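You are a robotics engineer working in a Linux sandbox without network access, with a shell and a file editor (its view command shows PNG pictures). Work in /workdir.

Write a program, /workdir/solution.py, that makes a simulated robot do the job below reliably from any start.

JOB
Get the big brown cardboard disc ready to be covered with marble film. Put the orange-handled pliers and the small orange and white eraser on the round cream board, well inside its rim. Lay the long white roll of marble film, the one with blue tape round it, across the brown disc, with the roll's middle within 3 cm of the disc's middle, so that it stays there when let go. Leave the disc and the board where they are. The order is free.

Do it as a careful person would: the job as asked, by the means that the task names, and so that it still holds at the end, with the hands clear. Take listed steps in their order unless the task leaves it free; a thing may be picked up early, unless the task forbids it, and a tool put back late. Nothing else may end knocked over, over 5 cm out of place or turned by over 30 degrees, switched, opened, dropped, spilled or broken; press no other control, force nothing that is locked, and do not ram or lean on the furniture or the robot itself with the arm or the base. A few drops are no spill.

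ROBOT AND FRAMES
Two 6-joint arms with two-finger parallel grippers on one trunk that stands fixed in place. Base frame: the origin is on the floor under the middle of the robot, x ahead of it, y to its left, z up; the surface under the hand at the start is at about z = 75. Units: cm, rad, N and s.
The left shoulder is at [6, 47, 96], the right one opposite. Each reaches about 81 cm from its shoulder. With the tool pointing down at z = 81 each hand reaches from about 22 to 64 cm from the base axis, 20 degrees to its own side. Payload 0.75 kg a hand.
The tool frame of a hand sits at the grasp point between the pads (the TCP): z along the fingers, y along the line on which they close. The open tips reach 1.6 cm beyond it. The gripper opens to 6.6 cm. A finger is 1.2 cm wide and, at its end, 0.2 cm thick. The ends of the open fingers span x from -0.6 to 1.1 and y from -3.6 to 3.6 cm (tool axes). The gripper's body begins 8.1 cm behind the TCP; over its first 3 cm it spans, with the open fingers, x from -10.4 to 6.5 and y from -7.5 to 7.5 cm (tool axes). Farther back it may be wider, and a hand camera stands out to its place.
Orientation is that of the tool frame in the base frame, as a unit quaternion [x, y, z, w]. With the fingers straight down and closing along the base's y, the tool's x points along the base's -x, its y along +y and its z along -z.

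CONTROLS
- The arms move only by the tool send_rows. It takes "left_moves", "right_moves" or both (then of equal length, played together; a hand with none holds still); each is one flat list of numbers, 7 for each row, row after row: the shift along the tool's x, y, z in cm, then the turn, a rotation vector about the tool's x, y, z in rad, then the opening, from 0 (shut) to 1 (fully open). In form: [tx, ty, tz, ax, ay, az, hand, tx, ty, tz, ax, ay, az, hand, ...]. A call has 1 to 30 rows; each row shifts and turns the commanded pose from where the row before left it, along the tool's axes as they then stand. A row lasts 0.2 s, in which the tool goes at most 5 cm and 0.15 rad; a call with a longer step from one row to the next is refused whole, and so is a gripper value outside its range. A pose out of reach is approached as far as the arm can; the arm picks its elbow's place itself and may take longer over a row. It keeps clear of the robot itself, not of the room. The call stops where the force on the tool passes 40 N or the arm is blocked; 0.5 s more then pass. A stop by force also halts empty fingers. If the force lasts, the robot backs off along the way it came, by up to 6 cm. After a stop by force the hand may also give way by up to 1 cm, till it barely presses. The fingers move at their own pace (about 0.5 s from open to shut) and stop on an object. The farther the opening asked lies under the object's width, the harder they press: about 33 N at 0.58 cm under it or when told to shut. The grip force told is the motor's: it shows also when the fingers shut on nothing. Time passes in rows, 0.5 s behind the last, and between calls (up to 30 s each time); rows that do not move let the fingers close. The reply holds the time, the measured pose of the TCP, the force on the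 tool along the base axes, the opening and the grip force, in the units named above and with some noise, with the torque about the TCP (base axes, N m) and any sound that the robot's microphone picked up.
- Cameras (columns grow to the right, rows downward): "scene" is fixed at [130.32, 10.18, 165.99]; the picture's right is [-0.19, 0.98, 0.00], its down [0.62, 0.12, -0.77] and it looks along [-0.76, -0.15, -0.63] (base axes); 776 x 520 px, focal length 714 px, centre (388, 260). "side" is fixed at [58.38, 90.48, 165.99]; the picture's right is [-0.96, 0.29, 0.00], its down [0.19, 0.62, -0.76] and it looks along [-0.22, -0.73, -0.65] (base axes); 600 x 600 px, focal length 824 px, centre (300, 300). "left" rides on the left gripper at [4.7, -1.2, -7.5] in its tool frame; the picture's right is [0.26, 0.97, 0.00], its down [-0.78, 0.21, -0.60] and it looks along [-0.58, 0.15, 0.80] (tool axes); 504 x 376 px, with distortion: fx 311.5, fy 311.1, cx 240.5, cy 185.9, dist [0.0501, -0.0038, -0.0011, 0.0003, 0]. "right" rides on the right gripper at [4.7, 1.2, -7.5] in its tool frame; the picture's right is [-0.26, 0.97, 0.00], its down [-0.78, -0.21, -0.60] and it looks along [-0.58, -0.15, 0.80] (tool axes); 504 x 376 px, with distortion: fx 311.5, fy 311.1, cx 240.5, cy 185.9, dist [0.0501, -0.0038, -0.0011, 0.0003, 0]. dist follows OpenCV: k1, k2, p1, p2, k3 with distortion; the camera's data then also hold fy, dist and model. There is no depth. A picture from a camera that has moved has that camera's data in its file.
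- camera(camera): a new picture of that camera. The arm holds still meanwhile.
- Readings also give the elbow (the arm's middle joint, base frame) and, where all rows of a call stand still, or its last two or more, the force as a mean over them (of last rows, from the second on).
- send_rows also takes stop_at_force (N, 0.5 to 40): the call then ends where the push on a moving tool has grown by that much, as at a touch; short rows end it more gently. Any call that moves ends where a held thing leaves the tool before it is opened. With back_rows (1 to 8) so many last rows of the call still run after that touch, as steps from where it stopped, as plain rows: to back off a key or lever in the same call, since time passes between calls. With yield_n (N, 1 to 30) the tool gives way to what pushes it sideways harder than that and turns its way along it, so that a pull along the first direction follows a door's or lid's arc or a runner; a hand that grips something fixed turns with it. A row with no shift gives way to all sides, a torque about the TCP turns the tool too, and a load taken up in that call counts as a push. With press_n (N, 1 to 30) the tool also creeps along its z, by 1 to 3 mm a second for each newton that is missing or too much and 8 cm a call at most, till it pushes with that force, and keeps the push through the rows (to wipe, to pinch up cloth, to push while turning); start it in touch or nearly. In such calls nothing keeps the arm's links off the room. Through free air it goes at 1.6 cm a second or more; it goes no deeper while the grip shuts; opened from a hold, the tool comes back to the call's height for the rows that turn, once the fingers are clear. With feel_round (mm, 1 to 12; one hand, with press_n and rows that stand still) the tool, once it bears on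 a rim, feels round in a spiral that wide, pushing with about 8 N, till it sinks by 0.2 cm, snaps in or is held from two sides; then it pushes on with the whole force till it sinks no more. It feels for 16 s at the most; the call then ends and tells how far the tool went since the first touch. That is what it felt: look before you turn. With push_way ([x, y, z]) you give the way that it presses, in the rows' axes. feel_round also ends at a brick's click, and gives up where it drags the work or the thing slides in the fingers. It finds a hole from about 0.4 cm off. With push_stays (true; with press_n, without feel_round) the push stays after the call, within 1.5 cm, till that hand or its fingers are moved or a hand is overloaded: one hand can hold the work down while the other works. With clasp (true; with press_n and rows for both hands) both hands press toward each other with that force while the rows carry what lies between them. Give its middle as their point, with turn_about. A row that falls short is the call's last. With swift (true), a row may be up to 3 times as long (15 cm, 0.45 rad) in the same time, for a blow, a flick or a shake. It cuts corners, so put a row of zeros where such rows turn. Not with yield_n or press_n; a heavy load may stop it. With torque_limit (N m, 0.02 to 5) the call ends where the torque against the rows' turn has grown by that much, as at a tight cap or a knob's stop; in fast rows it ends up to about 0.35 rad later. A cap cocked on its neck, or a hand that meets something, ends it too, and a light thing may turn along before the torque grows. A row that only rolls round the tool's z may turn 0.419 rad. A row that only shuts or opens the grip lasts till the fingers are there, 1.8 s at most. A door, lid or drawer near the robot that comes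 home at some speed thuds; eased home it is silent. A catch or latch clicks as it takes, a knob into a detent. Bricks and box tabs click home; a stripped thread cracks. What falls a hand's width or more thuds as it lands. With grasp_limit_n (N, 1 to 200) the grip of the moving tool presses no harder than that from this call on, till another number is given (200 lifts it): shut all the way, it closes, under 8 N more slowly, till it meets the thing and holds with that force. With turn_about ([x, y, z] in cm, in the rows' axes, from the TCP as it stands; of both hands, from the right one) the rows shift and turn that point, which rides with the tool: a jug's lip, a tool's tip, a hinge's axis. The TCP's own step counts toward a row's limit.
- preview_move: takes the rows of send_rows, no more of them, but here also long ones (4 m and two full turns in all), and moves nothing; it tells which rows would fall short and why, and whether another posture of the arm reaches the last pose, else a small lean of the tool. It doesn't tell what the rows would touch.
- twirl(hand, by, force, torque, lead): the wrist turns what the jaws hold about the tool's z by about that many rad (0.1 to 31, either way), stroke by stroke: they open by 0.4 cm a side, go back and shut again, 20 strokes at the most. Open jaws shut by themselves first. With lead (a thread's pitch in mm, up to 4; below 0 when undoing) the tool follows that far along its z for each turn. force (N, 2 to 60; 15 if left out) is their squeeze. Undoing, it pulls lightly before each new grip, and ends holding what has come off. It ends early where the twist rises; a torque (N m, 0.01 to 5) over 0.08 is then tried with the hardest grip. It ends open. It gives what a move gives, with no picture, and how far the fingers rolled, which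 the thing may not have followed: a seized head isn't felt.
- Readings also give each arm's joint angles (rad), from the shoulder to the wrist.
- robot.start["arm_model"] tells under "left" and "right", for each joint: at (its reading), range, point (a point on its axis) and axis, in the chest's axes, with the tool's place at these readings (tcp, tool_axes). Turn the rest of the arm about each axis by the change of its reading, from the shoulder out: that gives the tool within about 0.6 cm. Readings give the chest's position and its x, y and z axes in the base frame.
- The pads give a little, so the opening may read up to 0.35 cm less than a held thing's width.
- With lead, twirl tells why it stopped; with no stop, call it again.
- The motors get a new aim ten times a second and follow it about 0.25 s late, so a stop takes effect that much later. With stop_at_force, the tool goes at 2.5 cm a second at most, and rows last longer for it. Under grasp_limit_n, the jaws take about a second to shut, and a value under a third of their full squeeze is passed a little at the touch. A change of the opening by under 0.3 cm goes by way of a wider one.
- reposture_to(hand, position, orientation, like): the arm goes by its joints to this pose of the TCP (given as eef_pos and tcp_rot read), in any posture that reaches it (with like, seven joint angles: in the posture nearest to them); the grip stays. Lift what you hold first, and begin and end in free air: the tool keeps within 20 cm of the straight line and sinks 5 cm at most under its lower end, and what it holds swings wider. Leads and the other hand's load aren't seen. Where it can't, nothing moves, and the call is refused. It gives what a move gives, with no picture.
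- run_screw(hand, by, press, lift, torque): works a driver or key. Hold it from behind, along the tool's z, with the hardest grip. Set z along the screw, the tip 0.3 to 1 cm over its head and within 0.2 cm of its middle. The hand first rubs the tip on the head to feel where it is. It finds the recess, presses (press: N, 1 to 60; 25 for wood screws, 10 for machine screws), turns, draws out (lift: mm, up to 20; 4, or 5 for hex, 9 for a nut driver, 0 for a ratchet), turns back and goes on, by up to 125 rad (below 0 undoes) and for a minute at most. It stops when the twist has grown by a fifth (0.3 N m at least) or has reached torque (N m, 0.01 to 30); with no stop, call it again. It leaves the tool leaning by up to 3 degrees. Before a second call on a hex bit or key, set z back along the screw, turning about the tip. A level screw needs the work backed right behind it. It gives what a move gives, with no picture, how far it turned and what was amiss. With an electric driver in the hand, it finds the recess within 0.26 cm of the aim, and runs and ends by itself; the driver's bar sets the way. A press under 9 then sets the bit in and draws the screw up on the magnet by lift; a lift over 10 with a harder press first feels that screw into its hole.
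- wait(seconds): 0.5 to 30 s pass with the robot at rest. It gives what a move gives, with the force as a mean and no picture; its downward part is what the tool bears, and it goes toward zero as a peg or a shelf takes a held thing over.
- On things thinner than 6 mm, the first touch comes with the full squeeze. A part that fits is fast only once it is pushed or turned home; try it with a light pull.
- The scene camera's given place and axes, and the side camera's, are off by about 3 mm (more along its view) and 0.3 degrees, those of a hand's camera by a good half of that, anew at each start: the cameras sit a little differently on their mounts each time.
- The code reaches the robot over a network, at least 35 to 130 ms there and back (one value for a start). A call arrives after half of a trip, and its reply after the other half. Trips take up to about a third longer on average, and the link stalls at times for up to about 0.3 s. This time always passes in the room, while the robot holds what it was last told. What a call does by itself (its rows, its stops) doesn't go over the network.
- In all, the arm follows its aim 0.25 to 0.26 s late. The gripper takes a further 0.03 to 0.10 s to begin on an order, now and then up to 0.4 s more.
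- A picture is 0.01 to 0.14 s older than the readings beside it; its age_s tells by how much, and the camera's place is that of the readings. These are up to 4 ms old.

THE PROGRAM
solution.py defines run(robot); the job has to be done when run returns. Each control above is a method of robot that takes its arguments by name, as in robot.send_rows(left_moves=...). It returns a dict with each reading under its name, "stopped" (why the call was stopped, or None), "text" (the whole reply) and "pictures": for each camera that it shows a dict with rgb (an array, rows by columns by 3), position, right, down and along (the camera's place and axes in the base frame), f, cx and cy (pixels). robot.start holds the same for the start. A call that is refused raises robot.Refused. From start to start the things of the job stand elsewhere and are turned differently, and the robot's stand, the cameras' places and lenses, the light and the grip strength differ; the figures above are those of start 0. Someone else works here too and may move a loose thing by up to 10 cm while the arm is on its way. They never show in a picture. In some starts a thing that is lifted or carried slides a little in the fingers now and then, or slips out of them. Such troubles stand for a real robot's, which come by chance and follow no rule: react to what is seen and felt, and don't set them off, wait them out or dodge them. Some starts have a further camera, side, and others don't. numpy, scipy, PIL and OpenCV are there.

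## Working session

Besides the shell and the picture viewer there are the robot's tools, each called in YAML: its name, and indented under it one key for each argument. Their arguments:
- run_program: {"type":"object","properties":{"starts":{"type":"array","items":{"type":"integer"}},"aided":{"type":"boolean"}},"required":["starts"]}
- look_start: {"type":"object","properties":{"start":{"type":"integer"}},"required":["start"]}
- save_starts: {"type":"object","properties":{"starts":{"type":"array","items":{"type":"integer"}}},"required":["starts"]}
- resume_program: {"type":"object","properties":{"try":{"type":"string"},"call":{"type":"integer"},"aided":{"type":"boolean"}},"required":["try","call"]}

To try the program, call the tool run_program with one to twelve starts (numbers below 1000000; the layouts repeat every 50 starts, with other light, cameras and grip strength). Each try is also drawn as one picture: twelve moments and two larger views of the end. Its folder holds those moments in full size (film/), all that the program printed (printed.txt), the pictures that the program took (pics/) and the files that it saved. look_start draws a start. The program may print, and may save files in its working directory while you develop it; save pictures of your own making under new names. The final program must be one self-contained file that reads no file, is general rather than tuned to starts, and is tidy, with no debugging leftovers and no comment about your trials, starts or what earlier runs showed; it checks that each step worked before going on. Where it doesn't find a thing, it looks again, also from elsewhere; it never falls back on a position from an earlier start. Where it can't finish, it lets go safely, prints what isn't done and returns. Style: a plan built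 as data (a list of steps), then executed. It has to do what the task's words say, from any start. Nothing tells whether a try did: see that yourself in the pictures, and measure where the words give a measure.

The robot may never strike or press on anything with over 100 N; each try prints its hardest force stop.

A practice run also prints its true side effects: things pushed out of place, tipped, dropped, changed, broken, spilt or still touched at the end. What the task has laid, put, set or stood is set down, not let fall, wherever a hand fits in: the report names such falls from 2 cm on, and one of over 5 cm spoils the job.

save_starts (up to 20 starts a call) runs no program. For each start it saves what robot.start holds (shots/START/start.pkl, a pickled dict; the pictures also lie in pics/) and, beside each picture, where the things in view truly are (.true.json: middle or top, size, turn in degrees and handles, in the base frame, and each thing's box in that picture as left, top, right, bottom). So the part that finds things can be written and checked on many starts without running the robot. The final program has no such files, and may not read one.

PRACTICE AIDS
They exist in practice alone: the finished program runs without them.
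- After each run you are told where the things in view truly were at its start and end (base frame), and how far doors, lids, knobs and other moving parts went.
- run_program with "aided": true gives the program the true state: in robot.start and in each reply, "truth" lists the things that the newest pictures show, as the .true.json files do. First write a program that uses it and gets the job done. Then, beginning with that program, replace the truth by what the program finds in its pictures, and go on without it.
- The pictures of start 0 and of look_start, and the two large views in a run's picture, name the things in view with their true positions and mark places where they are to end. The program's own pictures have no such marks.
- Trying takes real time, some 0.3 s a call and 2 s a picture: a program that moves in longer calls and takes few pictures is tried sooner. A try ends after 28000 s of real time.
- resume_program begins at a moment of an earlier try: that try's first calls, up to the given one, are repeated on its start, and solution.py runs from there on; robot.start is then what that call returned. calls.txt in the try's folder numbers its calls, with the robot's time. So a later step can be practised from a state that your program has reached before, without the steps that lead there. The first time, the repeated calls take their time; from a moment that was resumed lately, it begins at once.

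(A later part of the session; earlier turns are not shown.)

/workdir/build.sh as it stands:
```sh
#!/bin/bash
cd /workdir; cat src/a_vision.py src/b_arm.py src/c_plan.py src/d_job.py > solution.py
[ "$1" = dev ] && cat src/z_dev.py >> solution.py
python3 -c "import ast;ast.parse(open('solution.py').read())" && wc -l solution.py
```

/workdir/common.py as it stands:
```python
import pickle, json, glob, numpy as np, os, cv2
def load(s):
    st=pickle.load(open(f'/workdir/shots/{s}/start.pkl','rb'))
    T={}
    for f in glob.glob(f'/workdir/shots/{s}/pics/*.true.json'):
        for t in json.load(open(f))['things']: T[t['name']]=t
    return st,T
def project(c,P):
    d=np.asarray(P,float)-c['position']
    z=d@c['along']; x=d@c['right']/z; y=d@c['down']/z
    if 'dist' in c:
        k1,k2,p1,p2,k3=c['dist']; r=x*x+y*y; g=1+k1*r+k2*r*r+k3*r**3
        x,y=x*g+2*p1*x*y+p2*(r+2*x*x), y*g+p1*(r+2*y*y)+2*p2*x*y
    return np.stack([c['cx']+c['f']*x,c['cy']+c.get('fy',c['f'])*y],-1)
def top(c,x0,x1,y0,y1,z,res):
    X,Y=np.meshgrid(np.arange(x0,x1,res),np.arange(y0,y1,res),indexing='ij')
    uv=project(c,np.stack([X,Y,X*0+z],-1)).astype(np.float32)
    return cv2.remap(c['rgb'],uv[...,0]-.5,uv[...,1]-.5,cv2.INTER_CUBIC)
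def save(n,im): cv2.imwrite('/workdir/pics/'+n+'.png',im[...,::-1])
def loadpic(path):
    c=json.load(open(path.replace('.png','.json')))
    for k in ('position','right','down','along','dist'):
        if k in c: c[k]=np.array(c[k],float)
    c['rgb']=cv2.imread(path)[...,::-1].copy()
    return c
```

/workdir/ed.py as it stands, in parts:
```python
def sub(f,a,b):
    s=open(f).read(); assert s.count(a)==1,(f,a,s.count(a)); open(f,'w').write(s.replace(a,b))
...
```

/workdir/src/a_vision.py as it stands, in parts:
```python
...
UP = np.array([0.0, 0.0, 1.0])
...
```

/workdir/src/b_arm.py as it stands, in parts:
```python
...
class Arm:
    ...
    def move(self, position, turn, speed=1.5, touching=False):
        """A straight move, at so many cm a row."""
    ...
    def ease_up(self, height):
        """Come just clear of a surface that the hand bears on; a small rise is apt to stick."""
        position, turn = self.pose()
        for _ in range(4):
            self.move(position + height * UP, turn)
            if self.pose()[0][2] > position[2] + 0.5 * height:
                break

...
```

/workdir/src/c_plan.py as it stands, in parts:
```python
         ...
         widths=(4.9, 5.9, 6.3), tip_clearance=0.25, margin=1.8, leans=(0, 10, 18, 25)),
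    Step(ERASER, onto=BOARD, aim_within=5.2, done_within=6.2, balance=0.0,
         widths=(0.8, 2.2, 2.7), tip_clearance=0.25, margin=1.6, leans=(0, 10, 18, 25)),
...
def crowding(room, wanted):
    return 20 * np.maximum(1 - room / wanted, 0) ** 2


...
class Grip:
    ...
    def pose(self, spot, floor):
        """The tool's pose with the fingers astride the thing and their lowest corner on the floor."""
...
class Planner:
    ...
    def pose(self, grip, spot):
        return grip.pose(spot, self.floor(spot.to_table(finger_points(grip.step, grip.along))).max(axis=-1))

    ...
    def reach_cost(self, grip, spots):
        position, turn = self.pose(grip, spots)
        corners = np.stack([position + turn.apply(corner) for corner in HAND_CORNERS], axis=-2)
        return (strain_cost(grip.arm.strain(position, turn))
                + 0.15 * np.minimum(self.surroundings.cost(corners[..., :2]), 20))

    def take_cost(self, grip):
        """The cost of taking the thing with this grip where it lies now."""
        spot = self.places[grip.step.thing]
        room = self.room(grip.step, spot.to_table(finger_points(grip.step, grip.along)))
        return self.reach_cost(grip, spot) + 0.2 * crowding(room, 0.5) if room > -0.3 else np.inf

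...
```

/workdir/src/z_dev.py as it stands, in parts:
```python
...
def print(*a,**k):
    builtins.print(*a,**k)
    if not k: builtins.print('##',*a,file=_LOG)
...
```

```bash
cd /workdir && ls runs/011_start27 runs/011_start27/pics runs/011_start27/film | head -150; grep -n "camera" runs/011_start27/calls.txt | head -60
```

```text
runs/011_start27:
calls.txt
film
film.png
hazard1.png
hazard3.png
log.txt
over0.png
pics
printed.txt
solution.py

runs/011_start27/film:
00_0s.png
01_38s.png
02_60s.png
03_93s.png
04_117s.png
05_164s.png
06_196s.png
07_246s.png
08_299s.png
09_373s.png
10_419s.png
11_425s.png

runs/011_start27/pics:
000_left.json
000_left.png
000_right.json
000_right.png
000_scene.json
000_scene.png
000_side.json
000_side.png
004_scene.json
004_scene.png
007_right.json
007_right.png
012_right.json
012_right.png
015_right.json
015_right.png
018_right.json
018_right.png
058_scene.json
058_scene.png
062_left.json
062_left.png
066_left.json
066_left.png
069_left.json
069_left.png
113_scene.json
113_scene.png
116_left.json
116_left.png
121_left.json
121_left.png
124_left.json
124_left.png
159_scene.json
159_scene.png
162_left.json
162_left.png
165_left.json
165_left.png
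169_left.json
169_left.png
191_scene.json
191_scene.png
194_left.json
194_left.png
198_left.json
198_left.png
202_left.json
202_left.png
225_scene.json
225_scene.png
228_right.json
228_right.png
230_right.json
230_right.png
233_right.json
233_right.png
268_scene.json
268_scene.png
271_right.json
271_right.png
273_right.json
273_right.png
274_scene.json
274_scene.png
277_right.json
277_right.png
278_scene.json
278_scene.png
320_scene.json
320_scene.png
323_right.json
323_right.png
326_right.json
326_right.png
327_scene.json
327_scene.png
330_right.json
330_right.png
331_scene.json
331_scene.png
368_scene.json
368_scene.png
370_scene.json
370_scene.png
3:3 8.5 s camera
5:5 14.9 s camera
9:9 30.2 s camera
11:11 32.5 s camera
14:14 36.0 s camera
47:47 75.0 s camera
50:50 84.9 s camera
53:53 87.9 s camera
56:56 91.0 s camera
94:94 131.8 s camera
97:97 137.6 s camera
101:101 141.3 s camera
104:104 144.7 s camera
135:135 174.7 s camera
138:138 180.7 s camera
141:141 183.5 s camera
144:144 186.9 s camera
164:164 209.1 s camera
167:167 215.3 s camera
171:171 219.1 s camera
174:174 222.7 s camera
195:195 245.8 s camera
198:198 252.2 s camera
200:200 254.4 s camera
203:203 257.9 s camera
235:235 299.5 s camera
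238:238 311.0 s camera
240:240 313.4 s camera
241:241 313.9 s camera
244:244 316.9 s camera
245:245 317.0 s camera
285:285 361.3 s camera
288:288 369.5 s camera
291:291 372.4 s camera
292:292 372.9 s camera
295:295 376.0 s camera
296:296 376.2 s camera
331:331 418.7 s camera
333:333 424.5 s camera
```

```bash
cd /workdir && python -c "
import cv2,numpy as np
d='runs/011_start27/'
a=cv2.imread(d+'pics/124_left.png');b=cv2.imread(d+'pics/233_right.png');c=cv2.imread(d+'pics/202_left.png')
f=cv2.imread(d+'film/05_164s.png');g=cv2.imread(d+'film/06_196s.png')
print(f.shape)
top=np.hstack([a,b,c]); bot=np.hstack([f,g]); bot=cv2.resize(bot,(top.shape[1],int(bot.shape[0]*top.shape[1]/bot.shape[1])))
cv2.imwrite('pics/tmp.png',np.vstack([top,bot]))
"; sed -n 105,118p runs/011_start27/calls.txt; cat runs/011_start27/pics/124_left.json
```

```text
(400, 640, 3)
105 145.7 s send_rows
106 146.7 s send_rows
107 147.4 s send_rows
108 148.2 s send_rows
109 149.0 s send_rows
110 149.8 s send_rows
111 150.5 s send_rows
112 151.3 s send_rows
113 152.1 s send_rows
114 153.3 s send_rows
115 154.5 s send_rows
116 155.3 s send_rows
117 156.1 s send_rows
118 156.9 s send_rows
{"position": [38.1, -2.47, 84.7], "right": [0.9447, 0.3041, -0.1228], "down": [0.2261, -0.3326, 0.9156], "along": [0.2375, -0.8927, -0.383], "f": 311.5, "cx": 240.5, "cy": 185.9, "fy": 311.1, "dist": [0.0501, -0.0038, -0.0011, 0.0003, 0], "model": "radial", "age_s": 0.047}
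```

View /workdir/pics/tmp.png

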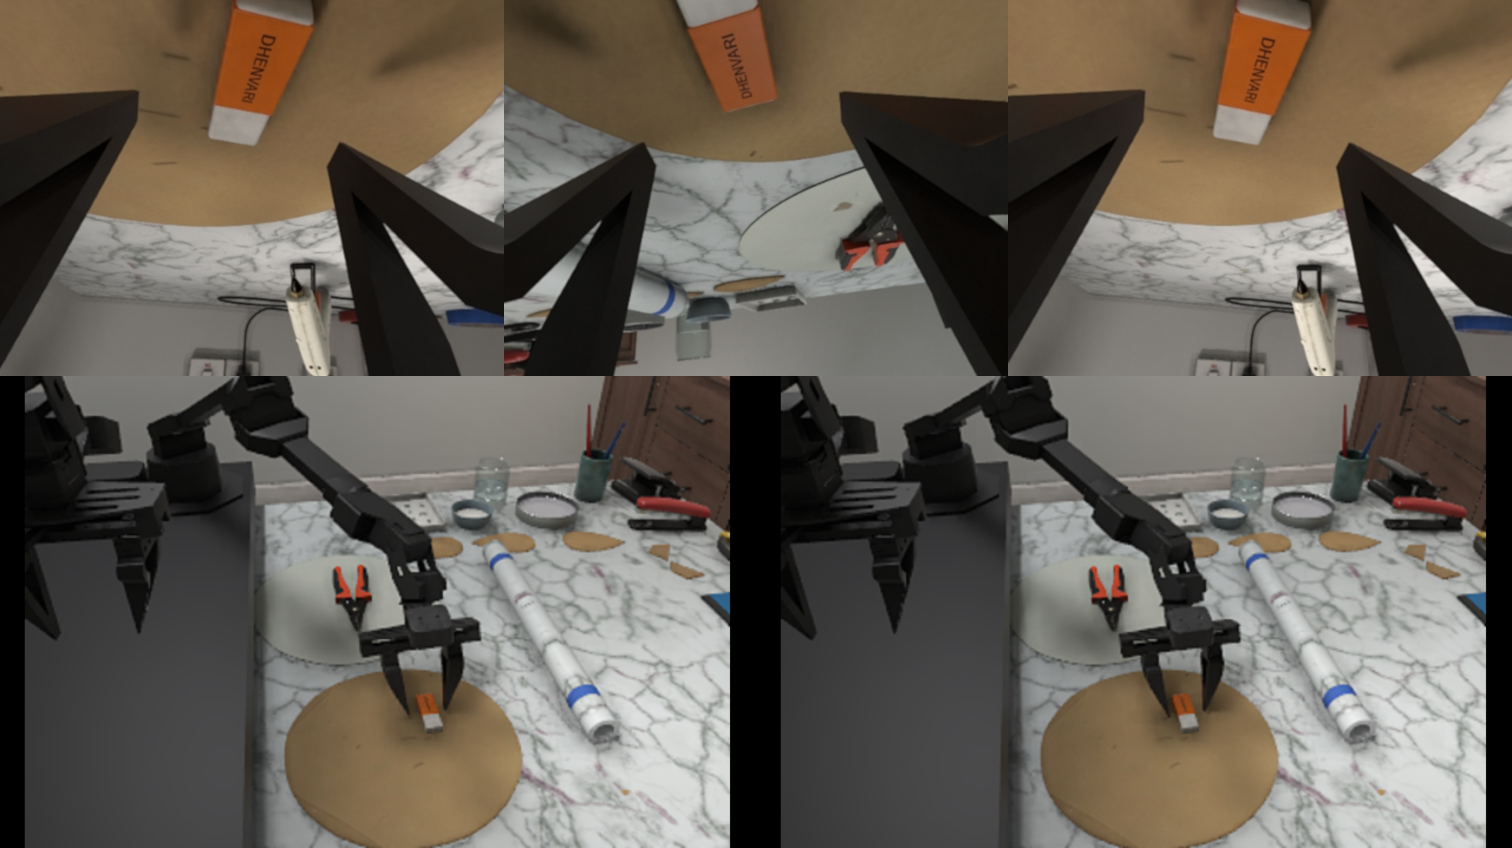

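```bash
cd /workdir && cat ed.py && python - <<'E'
from ed import *
sub(B,'''        """Come just clear of a surface that the hand bears on; a small rise is apt to stick."""
        position, turn = self.pose()
        for _ in range(4):
            self.move(position + height * UP, turn)
            if self.pose()[0][2] > position[2] + 0.5 * height:
                break''','''        """Come just clear of a surface that the hand bears on; a small rise is apt to stick or to jump."""
        position, turn = self.pose()
        for _ in range(6):
            self.move(position + height * UP, turn)
            if 0.5 * height < self.pose()[0][2] - position[2] < height + 0.25:
                break''')
sub(C,"aim_within=5.2, done_within=6.2","aim_within=4.6, done_within=5.7")
sub(C,'''        return self.reach_cost(grip, spot) + 0.2 * crowding(room, 0.5) if room > -0.3 else np.inf''',
'''        return 1.5 * self.reach_cost(grip, spot) + 0.2 * crowding(room, 0.5) if room > -0.3 else np.inf''')
E
./build.sh dev && cat t_plan.py && time python t_plan.py 0 20
```

```text
def sub(f,a,b):
    s=open(f).read(); assert s.count(a)==1,(f,a,s.count(a)); open(f,'w').write(s.replace(a,b))
A,B,C,D,Z='src/a_vision.py','src/b_arm.py','src/c_plan.py','src/d_job.py','src/z_dev.py'
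1284 solution.py
import sys,time
exec(''.join(open('src/'+f).read() for f in ('a_vision.py','b_arm.py','c_plan.py')))
from common import load,save
from multiprocessing import Pool
class Rb: pass
def one(s):
    st,T=load(s); rb=Rb(); rb.start=st
    arms=[Arm(rb,'left'),Arm(rb,'right')]
    rng=np.random.default_rng(s)
    for a in arms: a.error_turn=Rotation.from_rotvec(rng.normal(0,0.04,3))
    v=View(st['pictures']['scene']); P={}
    for group in (LOOSE,MATS):
        for t in group: P[t]=locate(t,v,0.4)
        for t in group: v.leave_out(t,P[t])
    hz=Surroundings([v],P); out='%2d '%s; t0=time.time()
    im=np.clip(v.top(TABLE_AREA,0.25,75)[0]*200,0,255).astype(np.uint8)
    im[cv2.resize(hz.hazard,im.shape[1::-1])>19]=(255,120,120)
    def draw(t,sp,c): cv2.polylines(im,[np.int32((sp.to_table(t.outline)-TABLE_AREA[::2])[:,::-1]*4)],True,c,1)
    for i,step in enumerate(PLAN):
        for k in range(4):
            pl=Planner(arms,{q:all_grips(q,arms) for q in PLAN},P,hz)
            try: tr=pl.plan(step,PLAN[i:],k)
            except StepFailed as e: out+=' FAIL'; break
            if tr is None: out+=' NONE'; break
            g=tr.grip; P[step.thing]=tr.route[-1]
            d=length(P[step.thing].xy-P[step.onto].xy)
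            out+='| %s%s%s l%2.0f%s%s t%.0f h%.1f '%(step.thing.name[0],g.arm.name[0].upper(),'f' if g.flip else '',np.degrees(g.lean),' b' if g.bank else '',' a%d'%g.along if g.drags else '',np.degrees(abs(wrap(tr.route[-1].yaw-tr.route[0].yaw))),tr.lift)
            draw(step.thing,tr.route[1],(255,255,0))
            if d<=step.aim_within+.01: out+='d%.1f '%d; draw(step.thing,tr.route[2],(0,160,0)); break
            draw(step.thing,tr.route[2],(255,0,255))
    cv2.putText(im,str(s),(5,20),0,0.7,(0,255,0),2)
    return out+'%.0fs'%(time.time()-t0),im[:290,40:440]
if __name__=='__main__':
    S=list(range(int(sys.argv[1]),int(sys.argv[2])))
    with Pool(2) as p: R=p.map(one,S)
    for o,_ in R: print(o)
    ims=[i for _,i in R]
    for k in range(0,len(ims)-19,20): save('plan%d'%(k//20),np.vstack([np.hstack(ims[k+i:k+i+4]) for i in range(0,20,4)]))
 0 | pR l10 t20 h3.7 | pL l 0 t4 h2.7 d2.8 | eR l25 t20 h2.7 | eL l 0 t3 h2.7 d4.6 | fR l29 b t6 h2.7 d0.0 16s
 1 | pR l18 t30 h3.7 d4.2 | eR l10 t0 h2.7 | eLf l18 t45 h3.7 d4.6 | fR l20 b a-18 t0 h2.7 | fR l29 t2 h2.7 d0.0 14s
 2 | pR l25 t20 h3.7 | pL l 0 t5 h2.7 d3.5 | eR l18 t16 h3.7 d3.9 | fR l20 b t18 h2.7 d0.0 16s
 3 | pR l25 t40 h3.7 | pLf l10 t5 h2.7 d4.2 | eLf l25 t30 h3.7 d4.6 | fR l29 b t2 h2.7 d0.0 13s
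 4 | pR l25 t0 h3.7 d4.2 | eR l25 t15 h2.7 d3.9 | fR l29 b a-13 t10 h2.7 | fR l20 t0 h2.7 d0.0 11s
 5 | pR l25 t0 h3.7 d4.2 | eR l25 t15 h2.7 d4.6 | fR l29 b t14 h2.7 d0.0 9s
 6 | pR l25 t31 h3.7 d3.5 | eLf l25 t31 h3.7 d3.9 | fLf l29 b t10 h2.7 d0.0 10s
 7 | pR l25 t20 h3.7 | pL l 0 t4 h2.7 d2.8 | eLf l25 t1 h2.7 d4.6 | fLf l29 b t14 h2.7 d0.0 15s
 8 | pLf l25 t14 h3.7 d2.8 | eLf l18 t2 h3.7 d4.6 | fLf l29 b a13 t10 h2.7 | fLf l29 b t20 h2.7 d0.0 15s
 9 | pR l25 t0 h3.7 | pL l 0 t45 h2.7 d2.8 | eLf l25 t45 h3.7 d4.6 | fR l20 b t14 h2.7 d0.0 16s
10 | pR l18 t31 h3.7 d4.2 | eR l10 t20 h2.7 | eL l 0 t10 h3.7 d3.9 | fR l20 b a-18 t0 h2.7 | fR l20 t6 h2.7 d0.0 11s
11 | pLf l25 t1 h3.7 d2.8 | eLf l25 t25 h2.7 d4.6 | fLf l20 b a13 t10 h2.7 | fLf l29 b t12 h2.7 d0.0 11s
12 | pR l25 t0 h3.7 | pLf l 0 t30 h2.7 d4.2 | eR l18 t14 h2.7 d4.6 | fR l20 t18 h2.7 d0.0 15s
13 | pR l25 t0 h3.7 d4.2 | eR l25 t17 h2.7 d4.6 | fR l10 b a-8 t10 h2.7 | fR l29 t8 h3.7 d0.0 12s
14 | pR l25 t1 h3.7 d3.5 | eR l18 t20 h2.7 | eL l 0 t6 h2.7 d4.6 | fLf l29 b t14 h2.7 d0.0 10s
15 | pLf l25 t15 h3.7 d2.8 | eLf l18 t14 h2.7 d4.6 | fR l29 b t18 h2.7 d0.0 11s
16 | pR l25 t1 h3.7 d4.2 | eR l25 t15 h2.7 d4.6 | fR l20 b a-18 t0 h2.7 | fR l29 b t14 h2.7 d0.0 12s
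17 | pR l18 t14 h3.7 d2.8 | eR l25 t13 h2.7 d4.6 | fR l20 b a-13 t10 h2.7 | fR l20 t8 h2.7 d0.0 11s
18 | pR l10 t0 h3.7 | pL l 0 t0 h2.7 d2.8 | eR l18 t0 h2.7 | eLf l 0 t0 h2.7 d4.6 | fR l29 b a-18 t0 h2.7 | fR l29 b t30 h2.7 d0.0 21s
19 | pR l18 t0 h3.7 | pLf l10 t0 h2.7 d2.8 | eR l25 t20 h2.7 | eLf l 0 t4 h2.7 d4.6 | fR l29 b t10 h2.7 d0.0 13s
real	2m50.879s
user	5m2.739s
sys	0m3.645s
```

```bash
cd /workdir && python -c "
import cv2,numpy as np
d='runs/011_start13/'
import os
ims=[cv2.imread(d+f) for f in ('over0.png','hazard1.png','hazard3.png') if os.path.exists(d+f)]
d='runs/011_start7/'
ims2=[cv2.imread(d+f) for f in ('over0.png','hazard1.png','hazard3.png') if os.path.exists(d+f)]
print(len(ims),len(ims2))
while len(ims2)<3: ims2.append(ims2[-1]*0)
while len(ims)<3: ims.append(ims[-1]*0)
cv2.imwrite('pics/tmp.png',cv2.resize(np.vstack([np.hstack(ims),np.hstack(ims2)]),None,fx=1.5,fy=1.5))
"
```

```text
2 2
```

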